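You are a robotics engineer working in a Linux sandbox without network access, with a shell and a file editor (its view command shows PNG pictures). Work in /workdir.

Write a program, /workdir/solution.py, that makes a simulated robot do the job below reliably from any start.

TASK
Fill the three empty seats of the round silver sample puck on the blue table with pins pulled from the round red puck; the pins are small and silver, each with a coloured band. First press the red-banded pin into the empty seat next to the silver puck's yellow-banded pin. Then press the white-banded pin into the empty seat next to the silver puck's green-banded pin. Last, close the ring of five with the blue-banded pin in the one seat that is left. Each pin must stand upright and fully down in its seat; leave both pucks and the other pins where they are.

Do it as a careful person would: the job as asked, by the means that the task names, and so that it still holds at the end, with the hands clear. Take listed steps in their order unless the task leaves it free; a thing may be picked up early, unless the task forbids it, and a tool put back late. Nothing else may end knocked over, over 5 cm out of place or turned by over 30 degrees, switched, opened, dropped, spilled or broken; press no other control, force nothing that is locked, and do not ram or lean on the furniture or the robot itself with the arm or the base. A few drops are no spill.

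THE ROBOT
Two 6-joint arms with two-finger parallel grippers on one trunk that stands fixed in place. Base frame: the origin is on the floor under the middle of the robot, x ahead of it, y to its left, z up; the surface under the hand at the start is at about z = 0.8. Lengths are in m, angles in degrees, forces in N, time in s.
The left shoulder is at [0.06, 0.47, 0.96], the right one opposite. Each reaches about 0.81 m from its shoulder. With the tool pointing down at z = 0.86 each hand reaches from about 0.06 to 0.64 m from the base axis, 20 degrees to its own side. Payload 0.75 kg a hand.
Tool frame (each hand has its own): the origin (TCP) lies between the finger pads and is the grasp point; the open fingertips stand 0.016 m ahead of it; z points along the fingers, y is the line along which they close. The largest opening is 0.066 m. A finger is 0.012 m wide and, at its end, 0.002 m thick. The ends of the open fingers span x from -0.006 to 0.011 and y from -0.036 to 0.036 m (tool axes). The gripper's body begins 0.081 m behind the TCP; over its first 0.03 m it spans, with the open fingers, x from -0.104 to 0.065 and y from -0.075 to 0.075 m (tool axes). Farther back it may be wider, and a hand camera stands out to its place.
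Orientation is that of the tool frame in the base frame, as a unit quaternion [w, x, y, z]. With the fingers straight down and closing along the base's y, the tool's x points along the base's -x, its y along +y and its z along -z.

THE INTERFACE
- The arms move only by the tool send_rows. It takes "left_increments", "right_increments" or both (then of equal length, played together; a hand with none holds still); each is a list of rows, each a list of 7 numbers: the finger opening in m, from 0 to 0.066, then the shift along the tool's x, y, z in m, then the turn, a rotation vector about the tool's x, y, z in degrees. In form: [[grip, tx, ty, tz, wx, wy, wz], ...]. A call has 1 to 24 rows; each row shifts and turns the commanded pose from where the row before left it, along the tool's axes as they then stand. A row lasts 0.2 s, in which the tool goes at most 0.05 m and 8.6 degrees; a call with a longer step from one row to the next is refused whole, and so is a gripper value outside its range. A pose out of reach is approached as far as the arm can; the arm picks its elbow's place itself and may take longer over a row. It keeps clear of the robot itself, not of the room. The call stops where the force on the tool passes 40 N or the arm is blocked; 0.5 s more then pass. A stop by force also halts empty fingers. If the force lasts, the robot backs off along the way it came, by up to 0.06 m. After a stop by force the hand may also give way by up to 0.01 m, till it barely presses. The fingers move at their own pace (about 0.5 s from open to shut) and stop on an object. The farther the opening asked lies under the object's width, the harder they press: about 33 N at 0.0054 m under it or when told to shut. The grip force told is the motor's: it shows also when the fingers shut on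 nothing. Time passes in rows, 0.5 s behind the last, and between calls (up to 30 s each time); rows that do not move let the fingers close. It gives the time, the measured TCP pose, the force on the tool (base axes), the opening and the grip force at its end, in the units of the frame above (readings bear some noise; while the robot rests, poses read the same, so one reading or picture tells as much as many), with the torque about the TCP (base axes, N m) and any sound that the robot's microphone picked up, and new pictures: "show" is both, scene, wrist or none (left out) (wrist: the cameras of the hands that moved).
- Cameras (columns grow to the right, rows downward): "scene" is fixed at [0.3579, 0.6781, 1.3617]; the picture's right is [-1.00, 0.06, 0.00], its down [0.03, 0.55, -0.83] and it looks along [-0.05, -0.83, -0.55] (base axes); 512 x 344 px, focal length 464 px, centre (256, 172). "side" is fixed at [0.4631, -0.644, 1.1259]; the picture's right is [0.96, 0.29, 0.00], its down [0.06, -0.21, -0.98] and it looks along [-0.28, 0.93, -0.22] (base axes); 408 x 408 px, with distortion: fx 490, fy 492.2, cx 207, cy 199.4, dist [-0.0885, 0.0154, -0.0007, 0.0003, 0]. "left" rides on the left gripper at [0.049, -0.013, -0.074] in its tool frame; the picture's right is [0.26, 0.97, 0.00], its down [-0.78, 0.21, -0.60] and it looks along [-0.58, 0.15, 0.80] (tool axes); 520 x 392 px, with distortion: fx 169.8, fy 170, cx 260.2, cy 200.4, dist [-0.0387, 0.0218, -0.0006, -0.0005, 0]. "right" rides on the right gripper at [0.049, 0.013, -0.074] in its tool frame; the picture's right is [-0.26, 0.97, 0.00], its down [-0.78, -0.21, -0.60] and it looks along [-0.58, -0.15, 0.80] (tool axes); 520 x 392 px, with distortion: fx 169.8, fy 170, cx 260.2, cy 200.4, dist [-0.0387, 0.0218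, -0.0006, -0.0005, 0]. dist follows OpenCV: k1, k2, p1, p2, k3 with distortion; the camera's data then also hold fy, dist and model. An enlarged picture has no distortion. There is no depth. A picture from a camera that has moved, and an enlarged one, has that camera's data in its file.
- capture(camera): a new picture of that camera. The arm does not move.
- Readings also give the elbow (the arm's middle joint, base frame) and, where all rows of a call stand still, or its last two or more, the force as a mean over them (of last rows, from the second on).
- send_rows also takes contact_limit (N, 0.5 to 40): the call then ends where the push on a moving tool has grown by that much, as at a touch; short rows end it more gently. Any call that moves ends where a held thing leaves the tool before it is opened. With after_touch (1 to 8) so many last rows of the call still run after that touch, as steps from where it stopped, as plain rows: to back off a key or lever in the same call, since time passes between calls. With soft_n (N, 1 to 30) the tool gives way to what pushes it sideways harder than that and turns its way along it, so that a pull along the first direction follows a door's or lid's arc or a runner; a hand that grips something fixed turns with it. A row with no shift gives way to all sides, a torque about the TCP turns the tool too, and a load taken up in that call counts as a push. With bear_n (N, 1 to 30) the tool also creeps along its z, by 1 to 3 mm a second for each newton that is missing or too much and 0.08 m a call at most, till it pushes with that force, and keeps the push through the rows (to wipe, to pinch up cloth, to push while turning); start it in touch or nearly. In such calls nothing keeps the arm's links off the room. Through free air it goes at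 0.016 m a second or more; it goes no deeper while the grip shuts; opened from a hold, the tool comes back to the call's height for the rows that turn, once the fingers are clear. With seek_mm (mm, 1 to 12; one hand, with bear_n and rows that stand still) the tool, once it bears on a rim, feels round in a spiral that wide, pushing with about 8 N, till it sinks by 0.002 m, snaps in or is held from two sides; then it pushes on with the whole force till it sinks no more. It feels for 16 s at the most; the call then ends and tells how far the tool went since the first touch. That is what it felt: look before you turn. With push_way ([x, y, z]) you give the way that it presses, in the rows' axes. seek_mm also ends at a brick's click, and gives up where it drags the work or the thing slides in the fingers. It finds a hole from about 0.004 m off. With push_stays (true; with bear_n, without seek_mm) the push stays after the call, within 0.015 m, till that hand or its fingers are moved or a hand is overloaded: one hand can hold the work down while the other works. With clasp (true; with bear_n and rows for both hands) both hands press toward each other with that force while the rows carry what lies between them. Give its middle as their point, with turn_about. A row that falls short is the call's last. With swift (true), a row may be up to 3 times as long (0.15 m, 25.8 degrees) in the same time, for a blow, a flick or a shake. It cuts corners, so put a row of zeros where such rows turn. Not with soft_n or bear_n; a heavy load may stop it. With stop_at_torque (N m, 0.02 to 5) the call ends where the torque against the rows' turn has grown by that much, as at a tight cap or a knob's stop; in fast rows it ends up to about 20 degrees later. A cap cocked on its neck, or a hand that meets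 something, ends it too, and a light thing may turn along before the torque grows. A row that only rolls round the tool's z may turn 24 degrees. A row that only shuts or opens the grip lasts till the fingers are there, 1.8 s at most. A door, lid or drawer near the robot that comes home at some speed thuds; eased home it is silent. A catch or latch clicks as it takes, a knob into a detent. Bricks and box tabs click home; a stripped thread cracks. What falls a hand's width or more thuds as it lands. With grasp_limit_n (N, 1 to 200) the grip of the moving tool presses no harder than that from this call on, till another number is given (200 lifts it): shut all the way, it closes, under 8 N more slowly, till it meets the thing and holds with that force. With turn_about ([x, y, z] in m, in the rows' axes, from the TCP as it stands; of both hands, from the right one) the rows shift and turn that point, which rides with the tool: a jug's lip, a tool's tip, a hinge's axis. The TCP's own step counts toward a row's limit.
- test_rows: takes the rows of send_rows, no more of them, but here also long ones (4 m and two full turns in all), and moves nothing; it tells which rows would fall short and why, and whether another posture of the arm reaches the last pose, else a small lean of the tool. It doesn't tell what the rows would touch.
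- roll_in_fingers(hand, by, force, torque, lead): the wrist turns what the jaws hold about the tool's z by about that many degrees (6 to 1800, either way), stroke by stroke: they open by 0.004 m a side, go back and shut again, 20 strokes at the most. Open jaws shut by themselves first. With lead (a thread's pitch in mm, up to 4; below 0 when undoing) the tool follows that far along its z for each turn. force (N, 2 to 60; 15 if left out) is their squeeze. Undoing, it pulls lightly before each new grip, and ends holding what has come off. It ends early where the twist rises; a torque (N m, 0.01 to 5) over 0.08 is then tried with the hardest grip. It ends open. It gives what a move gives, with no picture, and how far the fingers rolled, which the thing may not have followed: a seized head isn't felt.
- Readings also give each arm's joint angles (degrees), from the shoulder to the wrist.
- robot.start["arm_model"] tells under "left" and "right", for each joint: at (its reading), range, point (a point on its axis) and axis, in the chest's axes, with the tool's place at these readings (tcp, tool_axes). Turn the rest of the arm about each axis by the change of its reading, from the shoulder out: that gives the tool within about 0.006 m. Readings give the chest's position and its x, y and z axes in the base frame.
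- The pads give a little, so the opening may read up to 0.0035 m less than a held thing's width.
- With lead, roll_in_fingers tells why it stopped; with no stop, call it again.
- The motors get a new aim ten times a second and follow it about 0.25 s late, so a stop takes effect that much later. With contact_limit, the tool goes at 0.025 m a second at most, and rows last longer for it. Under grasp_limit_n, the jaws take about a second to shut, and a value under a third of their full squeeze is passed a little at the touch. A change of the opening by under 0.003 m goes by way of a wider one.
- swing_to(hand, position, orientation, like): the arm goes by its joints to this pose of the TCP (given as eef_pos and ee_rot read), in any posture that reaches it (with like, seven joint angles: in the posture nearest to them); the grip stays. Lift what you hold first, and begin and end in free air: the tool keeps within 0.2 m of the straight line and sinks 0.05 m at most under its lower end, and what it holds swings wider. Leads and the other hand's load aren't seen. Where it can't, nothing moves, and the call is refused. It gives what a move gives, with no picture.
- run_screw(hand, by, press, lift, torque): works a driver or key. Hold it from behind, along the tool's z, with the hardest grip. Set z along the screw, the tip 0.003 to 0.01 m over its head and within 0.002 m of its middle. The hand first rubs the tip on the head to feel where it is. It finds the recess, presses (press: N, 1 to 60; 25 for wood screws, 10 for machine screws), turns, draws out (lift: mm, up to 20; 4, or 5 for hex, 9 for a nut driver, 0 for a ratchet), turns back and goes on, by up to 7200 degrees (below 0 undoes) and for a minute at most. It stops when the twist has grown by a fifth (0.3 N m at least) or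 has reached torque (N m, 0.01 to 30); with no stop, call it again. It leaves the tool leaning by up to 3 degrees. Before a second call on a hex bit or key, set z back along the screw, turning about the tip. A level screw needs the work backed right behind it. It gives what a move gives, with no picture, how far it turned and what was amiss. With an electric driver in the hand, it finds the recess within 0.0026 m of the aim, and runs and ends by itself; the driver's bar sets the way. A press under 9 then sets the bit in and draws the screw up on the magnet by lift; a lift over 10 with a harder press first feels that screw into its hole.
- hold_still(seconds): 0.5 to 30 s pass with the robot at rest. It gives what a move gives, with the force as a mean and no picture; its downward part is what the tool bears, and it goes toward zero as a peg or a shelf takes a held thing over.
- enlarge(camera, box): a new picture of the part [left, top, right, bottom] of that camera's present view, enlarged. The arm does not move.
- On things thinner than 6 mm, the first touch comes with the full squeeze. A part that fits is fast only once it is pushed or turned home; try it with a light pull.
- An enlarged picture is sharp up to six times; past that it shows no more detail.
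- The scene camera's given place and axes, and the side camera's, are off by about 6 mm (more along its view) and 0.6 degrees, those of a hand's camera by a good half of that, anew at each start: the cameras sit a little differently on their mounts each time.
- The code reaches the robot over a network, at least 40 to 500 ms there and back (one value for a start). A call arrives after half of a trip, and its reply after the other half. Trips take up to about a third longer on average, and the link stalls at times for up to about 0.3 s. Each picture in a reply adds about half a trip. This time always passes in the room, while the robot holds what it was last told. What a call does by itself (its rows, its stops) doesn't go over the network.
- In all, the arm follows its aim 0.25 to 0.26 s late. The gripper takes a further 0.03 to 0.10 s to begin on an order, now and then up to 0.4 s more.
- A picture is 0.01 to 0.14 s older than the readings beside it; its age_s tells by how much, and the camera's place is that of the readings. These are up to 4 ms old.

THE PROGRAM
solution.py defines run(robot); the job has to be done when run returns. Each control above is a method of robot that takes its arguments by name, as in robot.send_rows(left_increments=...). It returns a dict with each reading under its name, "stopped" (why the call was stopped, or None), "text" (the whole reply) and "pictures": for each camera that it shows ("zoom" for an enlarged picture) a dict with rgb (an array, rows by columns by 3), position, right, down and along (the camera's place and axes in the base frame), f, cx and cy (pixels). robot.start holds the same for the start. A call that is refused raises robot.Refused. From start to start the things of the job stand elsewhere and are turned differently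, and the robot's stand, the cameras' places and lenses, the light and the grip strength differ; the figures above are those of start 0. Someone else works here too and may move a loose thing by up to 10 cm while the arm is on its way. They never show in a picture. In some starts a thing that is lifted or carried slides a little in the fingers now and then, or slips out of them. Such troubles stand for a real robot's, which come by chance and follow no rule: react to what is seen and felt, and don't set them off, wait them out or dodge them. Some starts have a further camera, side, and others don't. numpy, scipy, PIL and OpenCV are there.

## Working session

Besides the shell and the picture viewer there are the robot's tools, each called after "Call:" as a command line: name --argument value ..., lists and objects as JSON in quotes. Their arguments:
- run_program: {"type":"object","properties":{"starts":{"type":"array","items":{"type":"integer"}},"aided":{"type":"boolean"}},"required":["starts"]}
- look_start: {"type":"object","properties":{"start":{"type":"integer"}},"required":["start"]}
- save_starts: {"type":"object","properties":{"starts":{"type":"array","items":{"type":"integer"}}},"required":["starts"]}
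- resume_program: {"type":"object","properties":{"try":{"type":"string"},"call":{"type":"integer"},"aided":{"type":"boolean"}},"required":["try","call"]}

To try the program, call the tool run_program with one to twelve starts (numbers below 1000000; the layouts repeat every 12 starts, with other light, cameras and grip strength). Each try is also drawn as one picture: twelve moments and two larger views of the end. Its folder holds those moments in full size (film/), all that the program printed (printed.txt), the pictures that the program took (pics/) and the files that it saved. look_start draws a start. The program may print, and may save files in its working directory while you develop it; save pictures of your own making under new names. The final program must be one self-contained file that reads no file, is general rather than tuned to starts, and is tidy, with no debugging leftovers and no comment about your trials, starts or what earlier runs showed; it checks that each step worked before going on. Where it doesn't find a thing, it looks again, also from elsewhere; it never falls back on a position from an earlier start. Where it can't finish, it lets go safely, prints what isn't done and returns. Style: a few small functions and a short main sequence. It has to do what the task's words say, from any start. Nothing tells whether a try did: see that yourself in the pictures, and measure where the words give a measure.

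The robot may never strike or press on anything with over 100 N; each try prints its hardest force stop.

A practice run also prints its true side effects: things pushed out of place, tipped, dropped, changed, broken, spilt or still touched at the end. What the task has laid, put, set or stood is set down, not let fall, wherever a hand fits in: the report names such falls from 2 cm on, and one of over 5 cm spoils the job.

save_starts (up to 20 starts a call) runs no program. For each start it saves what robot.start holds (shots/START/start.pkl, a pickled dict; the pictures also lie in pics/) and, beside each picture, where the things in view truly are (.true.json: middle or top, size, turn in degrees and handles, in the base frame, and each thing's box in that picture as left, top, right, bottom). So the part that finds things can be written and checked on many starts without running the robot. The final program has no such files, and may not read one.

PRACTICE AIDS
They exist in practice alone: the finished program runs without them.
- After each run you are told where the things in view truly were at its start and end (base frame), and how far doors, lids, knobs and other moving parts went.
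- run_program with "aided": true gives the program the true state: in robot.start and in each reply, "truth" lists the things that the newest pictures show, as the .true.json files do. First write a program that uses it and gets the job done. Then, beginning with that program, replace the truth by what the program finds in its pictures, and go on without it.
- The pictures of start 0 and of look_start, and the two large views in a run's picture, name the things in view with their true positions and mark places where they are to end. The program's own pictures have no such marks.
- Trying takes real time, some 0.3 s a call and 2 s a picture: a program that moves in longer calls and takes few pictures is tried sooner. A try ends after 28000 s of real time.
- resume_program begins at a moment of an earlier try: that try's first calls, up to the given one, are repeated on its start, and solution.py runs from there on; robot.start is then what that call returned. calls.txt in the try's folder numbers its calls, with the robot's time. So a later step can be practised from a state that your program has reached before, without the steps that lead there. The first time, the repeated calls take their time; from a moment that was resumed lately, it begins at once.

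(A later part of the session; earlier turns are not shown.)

Call:
run_program --starts '[72,73,74,75,76,77,78,79,80,81,82,83]' --aided true

```text
start 72: the program ran to its end; ended at 371 s after 188 calls; force stops 0; side effects: none; picture: runs/029_start72/film.png
truly, at the start (base frame, m): red sample pin middle [0.37, -0.071, 0.831], turned -90.0 degrees; seat of the silver sample puck top [0.456, 0.213, 0.822], turned -90.0 degrees; white sample pin middle [0.35, -0.056, 0.831], turned -90.0 degrees; seat of the silver sample puck top [0.424, 0.19, 0.822], turned -90.0 degrees; blue sample pin middle [0.39, -0.056, 0.831], turned -90.0 degrees; seat of the silver sample puck top [0.432, 0.213, 0.822], turned -90.0 degrees; green sample pin middle [0.444, 0.175, 0.831], turned -90.0 degrees; yellow sample pin middle [0.464, 0.19, 0.831], turned -90.0 degrees; silver sample puck middle [0.444, 0.196, 0.812], turned -90.0 degrees; yellow sample pin middle [0.358, -0.033, 0.831], turned -90.0 degrees; green sample pin middle [0.382, -0.033, 0.831], turned -90.0 degrees; red sample puck middle [0.37, -0.05, 0.812], turned -90.0 degrees
truly, at the end (base frame, m): red sample pin middle [0.454, 0.215, 0.831], turned -61.0 degrees; seat of the silver sample puck top [0.454, 0.215, 0.822], turned -89.0 degrees; white sample pin middle [0.422, 0.191, 0.831], turned -66.0 degrees; seat of the silver sample puck top [0.422, 0.191, 0.822], turned -89.0 degrees; blue sample pin middle [0.43, 0.214, 0.831], turned -66.0 degrees; seat of the silver sample puck top [0.429, 0.214, 0.822], turned -89.0 degrees; silver sample puck middle [0.441, 0.198, 0.812], turned -89.0 degrees; green sample pin middle [0.442, 0.177, 0.831], turned -89.0 degrees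; x-ray lamp middle [0.614, -0.5, 0.885], turned -90.0 degrees; yellow sample pin middle [0.461, 0.191, 0.831], turned -89.0 degrees; right shutter lamp middle [0.599, -0.576, 0.885], turned -90.0 degrees; left shutter lamp middle [0.652, -0.423, 0.885], turned -90.0 degrees
truly, parts that move: table top drawer slides from 0 (shut) to 340 (open) mm: 0 at the start, 0 to 0 on the way, 0 at the end; x-ray off button slides from 0 (shut) to 3 (open) mm: -0 at the start, -0 to -0 on the way, -0 at the end; x-ray start button slides from 0 (shut) to 3 (open) mm: -0 at the start, -0 to -0 on the way, -0 at the end; left shutter button slides from 0 (shut) to 3 (open) mm: -0 at the start, -0 to -0 on the way, -0 at the end; scan button slides from 0 (shut) to 3 (open) mm: -0 at the start, -0 to -0 on the way, -0 at the end; right shutter button slides from 0 (shut) to 3 (open) mm: -0 at the start, -0 to -0 on the way, -0 at the end

start 73: the program ran to its end; ended at 415 s after 212 calls; force stops 0; side effects: none; picture: runs/029_start73/film.png
truly, at the start (base frame, m): red sample pin middle [0.485, -0.082, 0.831], turned -90.0 degrees; seat of the silver sample puck top [0.559, 0.055, 0.822], turned -23.0 degrees; white sample pin middle [0.465, -0.068, 0.831], turned -90.0 degrees; seat of the silver sample puck top [0.568, 0.016, 0.822], turned -23.0 degrees; blue sample pin middle [0.505, -0.068, 0.831], turned -90.0 degrees; seat of the silver sample puck top [0.55, 0.032, 0.822], turned -23.0 degrees; yellow sample pin middle [0.473, -0.044, 0.831], turned -90.0 degrees; green sample pin middle [0.497, -0.044, 0.831], turned -90.0 degrees; red sample puck middle [0.485, -0.061, 0.812], turned -90.0 degrees; yellow sample pin middle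 [0.584, 0.053, 0.831], turned -23.0 degrees; silver sample puck middle [0.57, 0.037, 0.812], turned -23.0 degrees; green sample pin middle [0.589, 0.029, 0.831], turned -23.0 degrees
truly, at the end (base frame, m): red sample pin middle [0.559, 0.056, 0.831], turned -120.0 degrees; seat of the silver sample puck top [0.558, 0.055, 0.822], turned -23.0 degrees; white sample pin middle [0.57, 0.045, 0.833], turned -73.0 degrees; seat of the silver sample puck top [0.567, 0.017, 0.822], turned -23.0 degrees; blue sample pin middle [0.505, -0.067, 0.831], turned -91.0 degrees; seat of the silver sample puck top [0.549, 0.033, 0.822], turned -23.0 degrees; x-ray lamp middle [0.663, -0.55, 0.885], turned -90.0 degrees
truly, parts that move: x-ray off button slides from 0 (shut) to 3 (open) mm: -0 at the start, -0 to -0 on the way, -0 at the end; left shutter button slides from 0 (shut) to 3 (open) mm: -0 at the start, -0 to -0 on the way, -0 at the end; x-ray start button slides from 0 (shut) to 3 (open) mm: -0 at the start, -0 to -0 on the way, -0 at the end; right shutter button slides from 0 (shut) to 3 (open) mm: -0 at the start, -0 to -0 on the way, -0 at the end; scan button slides from 0 (shut) to 3 (open) mm: -0 at the start, -0 to -0 on the way, -0 at the end
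Looking again: the pin does not go into its seat.
Looking again: the pin is not in the fingers.
Not done, as the white-banded pin is not found standing. Pins not seen seated: white, blue.

start 74: the program ran to its end; ended at 334 s after 154 calls; force stops 0; side effects: none; picture: runs/029_start74/film.png
truly, at the start (base frame, m): red sample pin middle [0.385, -0.163, 0.831], turned -90.0 degrees; seat of the silver sample puck top [0.401, 0.146, 0.822], turned -127.0 degrees; white sample pin middle [0.365, -0.149, 0.831], turned -90.0 degrees; seat of the silver sample puck top [0.361, 0.147, 0.822], turned -127.0 degrees; blue sample pin middle [0.405, -0.149, 0.831], turned -90.0 degrees; seat of the silver sample puck top [0.381, 0.161, 0.822], turned -127.0 degrees; yellow sample pin middle [0.373, -0.125, 0.831], turned -90.0 degrees; green sample pin middle [0.368, 0.123, 0.831], turned -127.0 degrees; green sample pin middle [0.397, -0.125, 0.831], turned -90.0 degrees; yellow sample pin middle [0.393, 0.123, 0.831], turned -127.0 degrees; red sample puck middle [0.385, -0.142, 0.812], turned -90.0 degrees; silver sample puck middle [0.381, 0.14, 0.812], turned -127.0 degrees; tool head middle [0.605, -0.254, 0.825], turned 147.0 degrees; spray bottle trigger middle [0.397, 0.104, 0.661], turned to -0.0 degrees (shut 0.0, open 20.0); scan button middle [0.738, -0.15, 0.863], slid to -0.0 (shut 0.0, open 0.003); x-ray off button middle [0.738, 0.12, 0.863], slid to -0.0 (shut 0.0, open 0.003)
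truly, at the end (base frame, m): red sample pin middle [0.402, 0.147, 0.831], turned -93.0 degrees; seat of the silver sample puck top [0.402, 0.146, 0.822], turned -126.0 degrees; white sample pin middle [0.363, 0.147, 0.831], turned -126.0 degrees; seat of the silver sample puck top [0.362, 0.147, 0.822], turned -126.0 degrees; blue sample pin middle [0.382, 0.162, 0.831], turned -121.0 degrees; seat of the silver sample puck top [0.382, 0.161, 0.822], turned -126.0 degrees; x-ray lamp middle [0.563, -0.55, 0.885], turned -90.0 degrees; left shutter lamp middle [0.602, -0.473, 0.885], turned -90.0 degrees; right shutter lamp middle [0.549, -0.626, 0.885], turned -90.0 degrees; yellow sample pin middle [0.374, -0.124, 0.831], turned -92.0 degrees; red sample puck middle [0.386, -0.141, 0.812], turned -92.0 degrees; green sample pin middle [0.37, 0.123, 0.831], turned -126.0 degrees; silver sample puck middle [0.382, 0.14, 0.812], turned -126.0 degrees; green sample pin middle [0.399, -0.125, 0.831], turned -92.0 degrees; yellow sample pin middle [0.394, 0.123, 0.831], turned -126.0 degrees; left mirror knob middle [0.69, -0.488, 1.039], turned to 0.0 degrees (shut -150.0, open 150.0)
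truly, parts that move: spray bottle trigger turns from 0 (shut) to 20 (open) degrees: -0 at the start, -0 to -0 on the way, -0 at the end; scan button slides from 0 (shut) to 3 (open) mm: -0 at the start, -0 to -0 on the way, -0 at the end; x-ray off button slides from 0 (shut) to 3 (open) mm: -0 at the start, -0 to -0 on the way, -0 at the end; right shutter button slides from 0 (shut) to 3 (open) mm: -0 at the start, -0 to -0 on the way, -0 at the end; left shutter button slides from 0 (shut) to 3 (open) mm: -0 at the start, -0 to -0 on the way, -0 at the end; x-ray start button slides from 0 (shut) to 3 (open) mm: -0 at the start, -0 to -0 on the way, -0 at the end; table top drawer slides from 0 (shut) to 340 (open) mm: 0 at the start, 0 to 0 on the way, 0 at the end; left mirror knob turns from -150 (shut) to 150 (open) degrees: 0 at the start, 0 to 0 on the way, 0 at the end

start 75: the program ran to its end; ended at 335 s after 162 calls; force stops 0; side effects: none; picture: runs/029_start75/film.png
truly, at the start (base frame, m): red sample pin middle [0.385, -0.32, 0.831], turned -90.0 degrees; seat of the silver sample puck top [0.532, -0.059, 0.822], turned -94.0 degrees; white sample pin middle [0.365, -0.305, 0.831], turned -90.0 degrees; seat of the silver sample puck top [0.498, -0.08, 0.822], turned -94.0 degrees; blue sample pin middle [0.405, -0.305, 0.831], turned -90.0 degrees; seat of the silver sample puck top [0.507, -0.057, 0.822], turned -94.0 degrees; green sample pin middle [0.516, -0.096, 0.831], turned -94.0 degrees; silver sample puck middle [0.518, -0.075, 0.812], turned -94.0 degrees; yellow sample pin middle [0.537, -0.083, 0.831], turned -94.0 degrees; left shutter lamp middle [0.602, -0.523, 0.885], turned -90.0 degrees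; yellow sample pin middle [0.373, -0.282, 0.831], turned -90.0 degrees; green sample pin middle [0.397, -0.282, 0.831], turned -90.0 degrees; x-ray lamp middle [0.564, -0.6, 0.885], turned -90.0 degrees; red sample puck middle [0.385, -0.299, 0.812], turned -90.0 degrees; left mirror knob middle [0.69, -0.537, 1.039], turned to 0.0 degrees (shut -150.0, open 150.0); right shutter lamp middle [0.549, -0.676, 0.885], turned -90.0 degrees
truly, at the end (base frame, m): red sample pin middle [0.53, -0.061, 0.831], turned -97.0 degrees; seat of the silver sample puck top [0.529, -0.06, 0.822], turned -94.0 degrees; white sample pin middle [0.496, -0.081, 0.831], turned -79.0 degrees; seat of the silver sample puck top [0.495, -0.082, 0.822], turned -94.0 degrees; blue sample pin middle [0.504, -0.059, 0.831], turned -75.0 degrees; seat of the silver sample puck top [0.504, -0.059, 0.822], turned -94.0 degrees; yellow sample pin middle [0.372, -0.281, 0.831], turned -94.0 degrees; green sample pin middle [0.397, -0.283, 0.831], turned -94.0 degrees; red sample puck middle [0.383, -0.299, 0.812], turned -94.0 degrees; left shutter lamp middle [0.602, -0.523, 0.885], turned -90.0 degrees; left mirror knob middle [0.69, -0.537, 1.039], turned to 0.0 degrees (shut -150.0, open 150.0); tool head middle [0.605, -0.304, 0.825], turned 147.0 degrees
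truly, parts that move: left mirror knob turns from -150 (shut) to 150 (open) degrees: 0 at the start, 0 to 0 on the way, 0 at the end; right shutter button slides from 0 (shut) to 3 (open) mm: -0 at the start, -0 to -0 on the way, -0 at the end; left shutter button slides from 0 (shut) to 3 (open) mm: -0 at the start, -0 to -0 on the way, -0 at the end; scan button slides from 0 (shut) to 3 (open) mm: -0 at the start, -0 to -0 on the way, -0 at the end; x-ray off button slides from 0 (shut) to 3 (open) mm: -0 at the start, -0 to -0 on the way, -0 at the end; cold stream switch turns from 0 (shut) to 90 (open) degrees: 90 at the start, 90 to 90 on the way, 90 at the end
solution.py:525: RuntimeWarning: invalid value encountered in scalar divide
  dbg('    colour', self.name, *[np.round(c[0] / c[1], 2) for c in colours])

start 76: the program ran to its end; ended at 298 s after 148 calls; force stops 0; side effects: none; picture: runs/029_start76/film.png
truly, at the start (base frame, m): red sample pin middle [0.435, 0.046, 0.831], turned -90.0 degrees; seat of the silver sample puck top [0.4, 0.173, 0.822], turned 26.0 degrees; white sample pin middle [0.415, 0.06, 0.831], turned -90.0 degrees; seat of the silver sample puck top [0.436, 0.154, 0.822], turned 26.0 degrees; blue sample pin middle [0.455, 0.06, 0.831], turned -90.0 degrees; seat of the silver sample puck top [0.411, 0.15, 0.822], turned 26.0 degrees; yellow sample pin middle [0.418, 0.19, 0.831], turned 26.0 degrees; green sample pin middle [0.44, 0.178, 0.831], turned 26.0 degrees; silver sample puck middle [0.421, 0.169, 0.812], turned 26.0 degrees; yellow sample pin middle [0.423, 0.084, 0.831], turned -90.0 degrees; red sample puck middle [0.435, 0.067, 0.812], turned -90.0 degrees; green sample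 pin middle [0.447, 0.084, 0.831], turned -90.0 degrees; tool head middle [0.655, -0.254, 0.825], turned 147.0 degrees
truly, at the end (base frame, m): red sample pin middle [0.4, 0.174, 0.831], turned -77.0 degrees; seat of the silver sample puck top [0.4, 0.174, 0.822], turned 24.0 degrees; white sample pin middle [0.435, 0.154, 0.831], turned -71.0 degrees; seat of the silver sample puck top [0.434, 0.154, 0.822], turned 24.0 degrees; blue sample pin middle [0.41, 0.152, 0.831], turned -76.0 degrees; seat of the silver sample puck top [0.41, 0.151, 0.822], turned 24.0 degrees; yellow sample pin middle [0.418, 0.19, 0.831], turned 24.0 degrees; green sample pin middle [0.44, 0.178, 0.831], turned 24.0 degrees; silver sample puck middle [0.42, 0.17, 0.812], turned 24.0 degrees; x-ray lamp middle [0.613, -0.55, 0.885], turned -90.0 degrees; left shutter lamp middle [0.652, -0.473, 0.885], turned -90.0 degrees; right shutter lamp middle [0.599, -0.626, 0.885], turned -90.0 degrees; yellow sample pin middle [0.414, 0.082, 0.831], turned -80.0 degrees; green sample pin middle [0.439, 0.086, 0.831], turned -80.0 degrees
truly, parts that move: table top drawer slides from 0 (shut) to 340 (open) mm: 0 at the start, 0 to 0 on the way, 0 at the end; x-ray start button slides from 0 (shut) to 3 (open) mm: -0 at the start, -0 to -0 on the way, -0 at the end; x-ray off button slides from 0 (shut) to 3 (open) mm: -0 at the start, -0 to -0 on the way, -0 at the end; left shutter button slides from 0 (shut) to 3 (open) mm: -0 at the start, -0 to -0 on the way, -0 at the end; right shutter button slides from 0 (shut) to 3 (open) mm: -0 at the start, -0 to -0 on the way, -0 at the end

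start 77: the program ran to its end; ended at 364 s after 154 calls; force stops 0; side effects: none; picture: runs/029_start77/film.png
truly, at the start (base frame, m): red sample pin middle [0.485, 0.033, 0.831], turned -90.0 degrees; seat of the silver sample puck top [0.483, 0.245, 0.822], turned 100.0 degrees; white sample pin middle [0.465, 0.047, 0.831], turned -90.0 degrees; seat of the silver sample puck top [0.511, 0.274, 0.822], turned 100.0 degrees; blue sample pin middle [0.505, 0.047, 0.831], turned -90.0 degrees; seat of the silver sample puck top [0.507, 0.249, 0.822], turned 100.0 degrees; yellow cable tag middle [0.481, -0.798, 0.825], turned to 0.0 degrees (shut -70.0, open 70.0); right shutter lamp middle [0.649, -0.626, 0.885], turned -90.0 degrees; x-ray lamp middle [0.663, -0.55, 0.885], turned -90.0 degrees; spot lamp lead middle [0.649, -0.741, 0.883]; yellow sample pin middle [0.471, 0.267, 0.831], turned 100.0 degrees; green sample pin middle [0.489, 0.285, 0.831], turned 100.0 degrees; small spot lamp middle [0.698, -0.766, 0.943], turned -90.0 degrees; ring lid middle [0.479, -0.968, 1.005], turned -90.0 degrees; silver sample puck middle [0.492, 0.264, 0.812], turned 100.0 degrees; left shutter lamp middle [0.702, -0.473, 0.885], turned -90.0 degrees
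truly, at the end (base frame, m): red sample pin middle [0.481, 0.244, 0.831], turned -72.0 degrees; seat of the silver sample puck top [0.481, 0.245, 0.822], turned 100.0 degrees; white sample pin middle [0.509, 0.273, 0.831], turned -70.0 degrees; seat of the silver sample puck top [0.509, 0.273, 0.822], turned 100.0 degrees; blue sample pin middle [0.506, 0.249, 0.831], turned -78.0 degrees; seat of the silver sample puck top [0.506, 0.249, 0.822], turned 100.0 degrees; yellow sample pin middle [0.47, 0.266, 0.831], turned 100.0 degrees; green sample pin middle [0.487, 0.284, 0.831], turned 100.0 degrees; silver sample puck middle [0.491, 0.263, 0.812], turned 100.0 degrees; x-ray lamp middle [0.663, -0.55, 0.885], turned -90.0 degrees
truly, parts that move: yellow cable tag turns from -70 (shut) to 70 (open) degrees: 0 at the start, 0 to 0 on the way, 0 at the end; spray bottle trigger turns from 0 (shut) to 20 (open) degrees: -0 at the start, -0 to -0 on the way, -0 at the end; table top drawer slides from 0 (shut) to 340 (open) mm: 0 at the start, 0 to 0 on the way, 0 at the end; x-ray start button slides from 0 (shut) to 3 (open) mm: -0 at the start, -0 to -0 on the way, -0 at the end; left shutter button slides from 0 (shut) to 3 (open) mm: -0 at the start, -0 to -0 on the way, -0 at the end; x-ray off button slides from 0 (shut) to 3 (open) mm: -0 at the start, -0 to -0 on the way, -0 at the end

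start 78: the program ran to its end; ended at 305 s after 146 calls; force stops 0; side effects: none; picture: runs/029_start78/film.png
truly, at the start (base frame, m): red sample pin middle [0.385, -0.207, 0.831], turned -90.0 degrees; seat of the silver sample puck top [0.415, -0.028, 0.822], turned 81.0 degrees; white sample pin middle [0.365, -0.192, 0.831], turned -90.0 degrees; seat of the silver sample puck top [0.451, -0.01, 0.822], turned 81.0 degrees; blue sample pin middle [0.405, -0.192, 0.831], turned -90.0 degrees; seat of the silver sample puck top [0.44, -0.032, 0.822], turned 81.0 degrees; yellow sample pin middle [0.373, -0.169, 0.831], turned -90.0 degrees; green sample pin middle [0.397, -0.169, 0.831], turned -90.0 degrees; yellow sample pin middle [0.411, -0.004, 0.831], turned 81.0 degrees; red sample puck middle [0.385, -0.186, 0.812], turned -90.0 degrees; green sample pin middle [0.433, 0.008, 0.831], turned 81.0 degrees; silver sample puck middle [0.43, -0.013, 0.812], turned 81.0 degrees; tool head middle [0.605, -0.304, 0.825], turned 147.0 degrees; left shutter lamp middle [0.602, -0.523, 0.885], turned -90.0 degrees; x-ray lamp middle [0.564, -0.6, 0.885], turned -90.0 degrees; left mirror knob middle [0.69, -0.537, 1.039], turned to 0.0 degrees (shut -150.0, open 150.0)
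truly, at the end (base frame, m): red sample pin middle [0.415, -0.029, 0.831], turned -73.0 degrees; seat of the silver sample puck top [0.415, -0.029, 0.822], turned 81.0 degrees; white sample pin middle [0.45, -0.011, 0.831], turned -84.0 degrees; seat of the silver sample puck top [0.45, -0.011, 0.822], turned 81.0 degrees; blue sample pin middle [0.439, -0.032, 0.831], turned -89.0 degrees; seat of the silver sample puck top [0.439, -0.033, 0.822], turned 81.0 degrees; yellow sample pin middle [0.373, -0.169, 0.831], turned -92.0 degrees; red sample puck middle [0.385, -0.187, 0.812], turned -92.0 degrees; green sample pin middle [0.398, -0.17, 0.831], turned -92.0 degrees; left shutter lamp middle [0.602, -0.523, 0.885], turned -90.0 degrees; right shutter lamp middle [0.549, -0.676, 0.885], turned -90.0 degrees; left mirror knob middle [0.69, -0.537, 1.039], turned to 0.0 degrees (shut -150.0, open 150.0); tool head middle [0.605, -0.304, 0.825], turned 147.0 degrees
truly, parts that move: left mirror knob turns from -150 (shut) to 150 (open) degrees: 0 at the start, 0 to 0 on the way, 0 at the end; right shutter button slides from 0 (shut) to 3 (open) mm: -0 at the start, -0 to -0 on the way, -0 at the end; left shutter button slides from 0 (shut) to 3 (open) mm: -0 at the start, -0 to -0 on the way, -0 at the end; scan button slides from 0 (shut) to 3 (open) mm: -0 at the start, -0 to -0 on the way, -0 at the end; x-ray off button slides from 0 (shut) to 3 (open) mm: -0 at the start, -0 to -0 on the way, -0 at the end

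start 79: the program ran to its end; ended at 394 s after 174 calls; force stops 0; side effects: none; picture: runs/029_start79/film.png
truly, at the start (base frame, m): red sample pin middle [0.613, -0.171, 0.831], turned -90.0 degrees; seat of the silver sample puck top [0.519, 0.098, 0.822], turned -10.0 degrees; white sample pin middle [0.593, -0.156, 0.831], turned -90.0 degrees; seat of the silver sample puck top [0.537, 0.062, 0.822], turned -10.0 degrees; blue sample pin middle [0.633, -0.156, 0.831], turned -90.0 degrees; seat of the silver sample puck top [0.515, 0.074, 0.822], turned -10.0 degrees; cream cable tag middle [0.468, -0.854, 0.834], turned to -0.0 degrees (shut -70.0, open 70.0); yellow cable tag middle [0.481, -0.848, 0.825], turned to 0.0 degrees (shut -70.0, open 70.0); round disc middle [0.479, -1.018, 1.023], turned -90.0 degrees; ring lid middle [0.479, -1.018, 1.005], turned -90.0 degrees; yellow sample pin middle [0.544, 0.101, 0.831], turned -10.0 degrees; right shutter lamp middle [0.649, -0.676, 0.885], turned -90.0 degrees; silver sample puck middle [0.534, 0.083, 0.812], turned -10.0 degrees; green sample pin middle [0.555, 0.079, 0.831], turned -10.0 degrees; spot lamp lead middle [0.649, -0.791, 0.883]; x-ray lamp middle [0.664, -0.6, 0.885], turned -90.0 degrees
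truly, at the end (base frame, m): red sample pin middle [0.518, 0.095, 0.831], turned -97.0 degrees; seat of the silver sample puck top [0.518, 0.096, 0.822], turned -10.0 degrees; white sample pin middle [0.534, 0.06, 0.831], turned -49.0 degrees; seat of the silver sample puck top [0.535, 0.06, 0.822], turned -10.0 degrees; blue sample pin middle [0.514, 0.073, 0.831], turned -52.0 degrees; seat of the silver sample puck top [0.513, 0.072, 0.822], turned -10.0 degrees
truly, parts that move: cream cable tag turns from -70 (shut) to 70 (open) degrees: -0 at the start, -0 to -0 on the way, -0 at the end; yellow cable tag turns from -70 (shut) to 70 (open) degrees: 0 at the start, 0 to 0 on the way, 0 at the end; right shutter button slides from 0 (shut) to 3 (open) mm: -0 at the start, -0 to -0 on the way, -0 at the end; left shutter button slides from 0 (shut) to 3 (open) mm: -0 at the start, -0 to -0 on the way, -0 at the end; scan button slides from 0 (shut) to 3 (open) mm: -0 at the start, -0 to -0 on the way, -0 at the end; x-ray off button slides from 0 (shut) to 3 (open) mm: -0 at the start, -0 to -0 on the way, -0 at the end; x-ray start button slides from 0 (shut) to 3 (open) mm: -0 at the start, -0 to -0 on the way, -0 at the end; voltage dial turns from 0 (shut) to 270 (open) degrees: 270 at the start, 270 to 270 on the way, 270 at the end

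start 80: the program ran to its end; ended at 431 s after 206 calls; force stops 0; side effects: none; picture: runs/029_start80/film.png
truly, at the start (base frame, m): red sample pin middle [0.485, -0.165, 0.831], turned -90.0 degrees; seat of the silver sample puck top [0.5, 0.045, 0.822], turned 66.0 degrees; white sample pin middle [0.465, -0.151, 0.831], turned -90.0 degrees; seat of the silver sample puck top [0.539, 0.054, 0.822], turned 66.0 degrees; blue sample pin middle [0.505, -0.151, 0.831], turned -90.0 degrees; seat of the silver sample puck top [0.523, 0.035, 0.822], turned 66.0 degrees; yellow sample pin middle [0.502, 0.07, 0.831], turned 66.0 degrees; green sample pin middle [0.526, 0.075, 0.831], turned 66.0 degrees; silver sample puck middle [0.518, 0.056, 0.812], turned 66.0 degrees; yellow sample pin middle [0.473, -0.127, 0.831], turned -90.0 degrees; green sample pin middle [0.497, -0.127, 0.831], turned -90.0 degrees; red sample puck middle [0.485, -0.144, 0.812], turned -90.0 degrees
truly, at the end (base frame, m): red sample pin middle [0.498, 0.042, 0.831], turned -100.0 degrees; seat of the silver sample puck top [0.498, 0.041, 0.822], turned 67.0 degrees; white sample pin middle [0.537, 0.05, 0.831], turned -52.0 degrees; seat of the silver sample puck top [0.537, 0.05, 0.822], turned 67.0 degrees; blue sample pin middle [0.521, 0.032, 0.831], turned -59.0 degrees; seat of the silver sample puck top [0.521, 0.032, 0.822], turned 67.0 degrees; x-ray lamp middle [0.663, -0.5, 0.885], turned -90.0 degrees; yellow sample pin middle [0.473, -0.126, 0.831], turned -91.0 degrees; red sample puck middle [0.485, -0.143, 0.812], turned -91.0 degrees; right shutter lamp middle [0.649, -0.576, 0.885], turned -90.0 degrees; green sample pin middle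 [0.497, -0.127, 0.831], turned -91.0 degrees
truly, parts that move: right shutter button slides from 0 (shut) to 3 (open) mm: -0 at the start, -0 to -0 on the way, -0 at the end; scan button slides from 0 (shut) to 3 (open) mm: -0 at the start, -0 to -0 on the way, -0 at the end; left shutter button slides from 0 (shut) to 3 (open) mm: -0 at the start, -0 to -0 on the way, -0 at the end; x-ray off button slides from 0 (shut) to 3 (open) mm: -0 at the start, -0 to -0 on the way, -0 at the end

start 81: the program ran to its end; ended at 335 s after 146 calls; force stops 0; side effects: none; picture: runs/029_start81/film.png
truly, at the start (base frame, m): red sample pin middle [0.385, -0.301, 0.831], turned -90.0 degrees; seat of the silver sample puck top [0.451, -0.194, 0.822], turned -174.0 degrees; white sample pin middle [0.365, -0.286, 0.831], turned -90.0 degrees; seat of the silver sample puck top [0.424, -0.164, 0.822], turned -174.0 degrees; blue sample pin middle [0.405, -0.286, 0.831], turned -90.0 degrees; seat of the silver sample puck top [0.449, -0.169, 0.822], turned -174.0 degrees; green sample pin middle [0.412, -0.185, 0.831], turned -174.0 degrees; silver sample puck middle [0.433, -0.183, 0.812], turned -174.0 degrees; yellow sample pin middle [0.429, -0.204, 0.831], turned -174.0 degrees; yellow sample pin middle [0.373, -0.263, 0.831], turned -90.0 degrees; green sample pin middle [0.397, -0.263, 0.831], turned -90.0 degrees; red sample puck middle [0.385, -0.28, 0.812], turned -90.0 degrees; spray bottle trigger middle [0.397, 0.104, 0.661], turned to -0.0 degrees (shut 0.0, open 20.0); tool head middle [0.605, -0.254, 0.825], turned 147.0 degrees; left shutter lamp middle [0.602, -0.473, 0.885], turned -90.0 degrees; x-ray lamp middle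 [0.564, -0.55, 0.885], turned -90.0 degrees
truly, at the end (base frame, m): red sample pin middle [0.452, -0.193, 0.831], turned -86.0 degrees; seat of the silver sample puck top [0.451, -0.193, 0.822], turned -174.0 degrees; white sample pin middle [0.425, -0.164, 0.831], turned -79.0 degrees; seat of the silver sample puck top [0.424, -0.163, 0.822], turned -174.0 degrees; blue sample pin middle [0.448, -0.168, 0.831], turned -77.0 degrees; seat of the silver sample puck top [0.448, -0.169, 0.822], turned -174.0 degrees; yellow sample pin middle [0.373, -0.262, 0.831], turned -90.0 degrees; red sample puck middle [0.385, -0.279, 0.812], turned -90.0 degrees; green sample pin middle [0.397, -0.262, 0.831], turned -90.0 degrees; yellow sample pin middle [0.428, -0.203, 0.831], turned -174.0 degrees; green sample pin middle [0.412, -0.185, 0.831], turned -174.0 degrees; left shutter lamp middle [0.602, -0.473, 0.885], turned -90.0 degrees; right shutter lamp middle [0.549, -0.626, 0.885], turned -90.0 degrees; silver sample puck middle [0.433, -0.183, 0.812], turned -174.0 degrees; left mirror knob middle [0.69, -0.487, 1.039], turned to 0.0 degrees (shut -150.0, open 150.0)
truly, parts that move: spray bottle trigger turns from 0 (shut) to 20 (open) degrees: -0 at the start, -0 to -0 on the way, -0 at the end; left mirror knob turns from -150 (shut) to 150 (open) degrees: 0 at the start, 0 to 0 on the way, 0 at the end; scan button slides from 0 (shut) to 3 (open) mm: -0 at the start, -0 to -0 on the way, -0 at the end; right shutter button slides from 0 (shut) to 3 (open) mm: -0 at the start, -0 to -0 on the way, -0 at the end

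start 82: the program ran to its end; ended at 341 s after 160 calls; force stops 0; side effects: none; picture: runs/029_start82/film.png
truly, at the start (base frame, m): red sample pin middle [0.457, -0.121, 0.831], turned -90.0 degrees; seat of the silver sample puck top [0.397, 0.057, 0.822], turned 126.0 degrees; white sample pin middle [0.437, -0.107, 0.831], turned -90.0 degrees; seat of the silver sample puck top [0.409, 0.095, 0.822], turned 126.0 degrees; blue sample pin middle [0.477, -0.107, 0.831], turned -90.0 degrees; seat of the silver sample puck top [0.417, 0.071, 0.822], turned 126.0 degrees; green sample pin middle [0.385, 0.095, 0.831], turned 126.0 degrees; yellow sample pin middle [0.445, -0.083, 0.831], turned -90.0 degrees; yellow sample pin middle [0.377, 0.071, 0.831], turned 126.0 degrees; red sample puck middle [0.457, -0.1, 0.812], turned -90.0 degrees; green sample pin middle [0.469, -0.083, 0.831], turned -90.0 degrees; silver sample puck middle [0.397, 0.078, 0.812], turned 126.0 degrees; tool head middle [0.605, -0.254, 0.825], turned 147.0 degrees; scan button middle [0.738, -0.15, 0.863], slid to -0.0 (shut 0.0, open 0.003); x-ray lamp middle [0.563, -0.55, 0.885], turned -90.0 degrees; right shutter button middle [0.738, -0.06, 0.863], slid to -0.0 (shut 0.0, open 0.003)
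truly, at the end (base frame, m): red sample pin middle [0.395, 0.057, 0.831], turned -71.0 degrees; seat of the silver sample puck top [0.395, 0.056, 0.822], turned 126.0 degrees; white sample pin middle [0.407, 0.094, 0.831], turned -42.0 degrees; seat of the silver sample puck top [0.407, 0.094, 0.822], turned 126.0 degrees; blue sample pin middle [0.416, 0.071, 0.831], turned -72.0 degrees; seat of the silver sample puck top [0.415, 0.071, 0.822], turned 126.0 degrees; x-ray lamp middle [0.563, -0.55, 0.885], turned -90.0 degrees; left shutter lamp middle [0.602, -0.473, 0.885], turned -90.0 degrees; left mirror knob middle [0.69, -0.488, 1.039], turned to 0.0 degrees (shut -150.0, open 150.0); green sample pin middle [0.383, 0.094, 0.831], turned 126.0 degrees; yellow sample pin middle [0.375, 0.071, 0.831], turned 126.0 degrees
truly, parts that move: scan button slides from 0 (shut) to 3 (open) mm: -0 at the start, -0 to -0 on the way, -0 at the end; right shutter button slides from 0 (shut) to 3 (open) mm: -0 at the start, -0 to -0 on the way, -0 at the end; left shutter button slides from 0 (shut) to 3 (open) mm: -0 at the start, -0 to -0 on the way, -0 at the end; x-ray off button slides from 0 (shut) to 3 (open) mm: -0 at the start, -0 to -0 on the way, -0 at the end; x-ray start button slides from 0 (shut) to 3 (open) mm: -0 at the start, -0 to -0 on the way, -0 at the end; left mirror knob turns from -150 (shut) to 150 (open) degrees: 0 at the start, 0 to 0 on the way, 0 at the end

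start 83: the program ran to its end; ended at 333 s after 146 calls; force stops 0; side effects: none; picture: runs/029_start83/film.png
truly, at the start (base frame, m): red sample pin middle [0.435, -0.001, 0.831], turned -90.0 degrees; seat of the silver sample puck top [0.443, 0.224, 0.822], turned 22.0 degrees; white sample pin middle [0.415, 0.013, 0.831], turned -90.0 degrees; seat of the silver sample puck top [0.477, 0.203, 0.822], turned 22.0 degrees; blue sample pin middle [0.455, 0.013, 0.831], turned -90.0 degrees; seat of the silver sample puck top [0.452, 0.201, 0.822], turned 22.0 degrees; yellow sample pin middle [0.423, 0.037, 0.831], turned -90.0 degrees; red sample puck middle [0.435, 0.02, 0.812], turned -90.0 degrees; green sample pin middle [0.447, 0.037, 0.831], turned -90.0 degrees; yellow sample pin middle [0.462, 0.24, 0.831], turned 22.0 degrees; green sample pin middle [0.482, 0.227, 0.831], turned 22.0 degrees; silver sample puck middle [0.463, 0.219, 0.812], turned 22.0 degrees; tool head middle [0.655, -0.204, 0.825], turned 147.0 degrees
truly, at the end (base frame, m): red sample pin middle [0.442, 0.225, 0.831], turned -65.0 degrees; seat of the silver sample puck top [0.442, 0.224, 0.822], turned 22.0 degrees; white sample pin middle [0.477, 0.203, 0.831], turned -65.0 degrees; seat of the silver sample puck top [0.476, 0.204, 0.822], turned 22.0 degrees; blue sample pin middle [0.452, 0.201, 0.831], turned -69.0 degrees; seat of the silver sample puck top [0.452, 0.202, 0.822], turned 22.0 degrees; yellow sample pin middle [0.461, 0.24, 0.831], turned 22.0 degrees; green sample pin middle [0.482, 0.228, 0.831], turned 22.0 degrees; silver sample puck middle [0.463, 0.22, 0.812], turned 22.0 degrees; x-ray lamp middle [0.613, -0.5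, 0.885], turned -90.0 degrees; right shutter lamp middle [0.599, -0.576, 0.885], turned -90.0 degrees; left shutter lamp middle [0.652, -0.423, 0.885], turned -90.0 degrees; yellow cable tag middle [0.431, -0.748, 0.825], turned to 0.0 degrees (shut -70.0, open 70.0)
truly, parts that move: yellow cable tag turns from -70 (shut) to 70 (open) degrees: 0 at the start, 0 to 0 on the way, 0 at the end; x-ray start button slides from 0 (shut) to 3 (open) mm: -0 at the start, -0 to -0 on the way, -0 at the end; table top drawer slides from 0 (shut) to 340 (open) mm: 0 at the start, 0 to 0 on the way, 0 at the end; x-ray off button slides from 0 (shut) to 3 (open) mm: -0 at the start, -0 to -0 on the way, -0 at the end; left shutter button slides from 0 (shut) to 3 (open) mm: -0 at the start, -0 to -0 on the way, -0 at the end; right shutter button slides from 0 (shut) to 3 (open) mm: -0 at the start, -0 to -0 on the way, -0 at the end; scan button slides from 0 (shut) to 3 (open) mm: -0 at the start, -0 to -0 on the way, -0 at the end
```

```bash
cd /workdir; ls; ls runs 2>/dev/null | tail -30; cat dev/show.sh; wc -l src/*
```

```text
data
dev
pics
runs
shots
solution.py
src
start0
tr.py
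020_start48
020_start51
020_start54
021_start48
022_start48
023_start48
024_start55
025_start56
026_start55
026_start61
026_start63
027_start55
027_start61
027_start63
028_start64
028_start65
028_start66
028_start69
029_start72
029_start73
029_start74
029_start75
029_start76
029_start77
029_start78
029_start79
029_start80
029_start81
029_start82
029_start83
#!/bin/bash
# show.sh run [pattern]
grep -E "${2:-==|lower at|pressed|survey|!!|facing|Trouble|Lost|spot|tips|anchor|SLID|NOT|stray|DROP|set down|cand|band }" runs/$1/out.txt | cut -c1-${3:-130}
   96 src/a_head.py
  147 src/b_fit.py
   67 src/c_models.py
  139 src/d_arm.py
  167 src/e_see.py
  148 src/f_hand.py
   54 src/g_plan.py
  276 src/h_job.py
 1094 total
```

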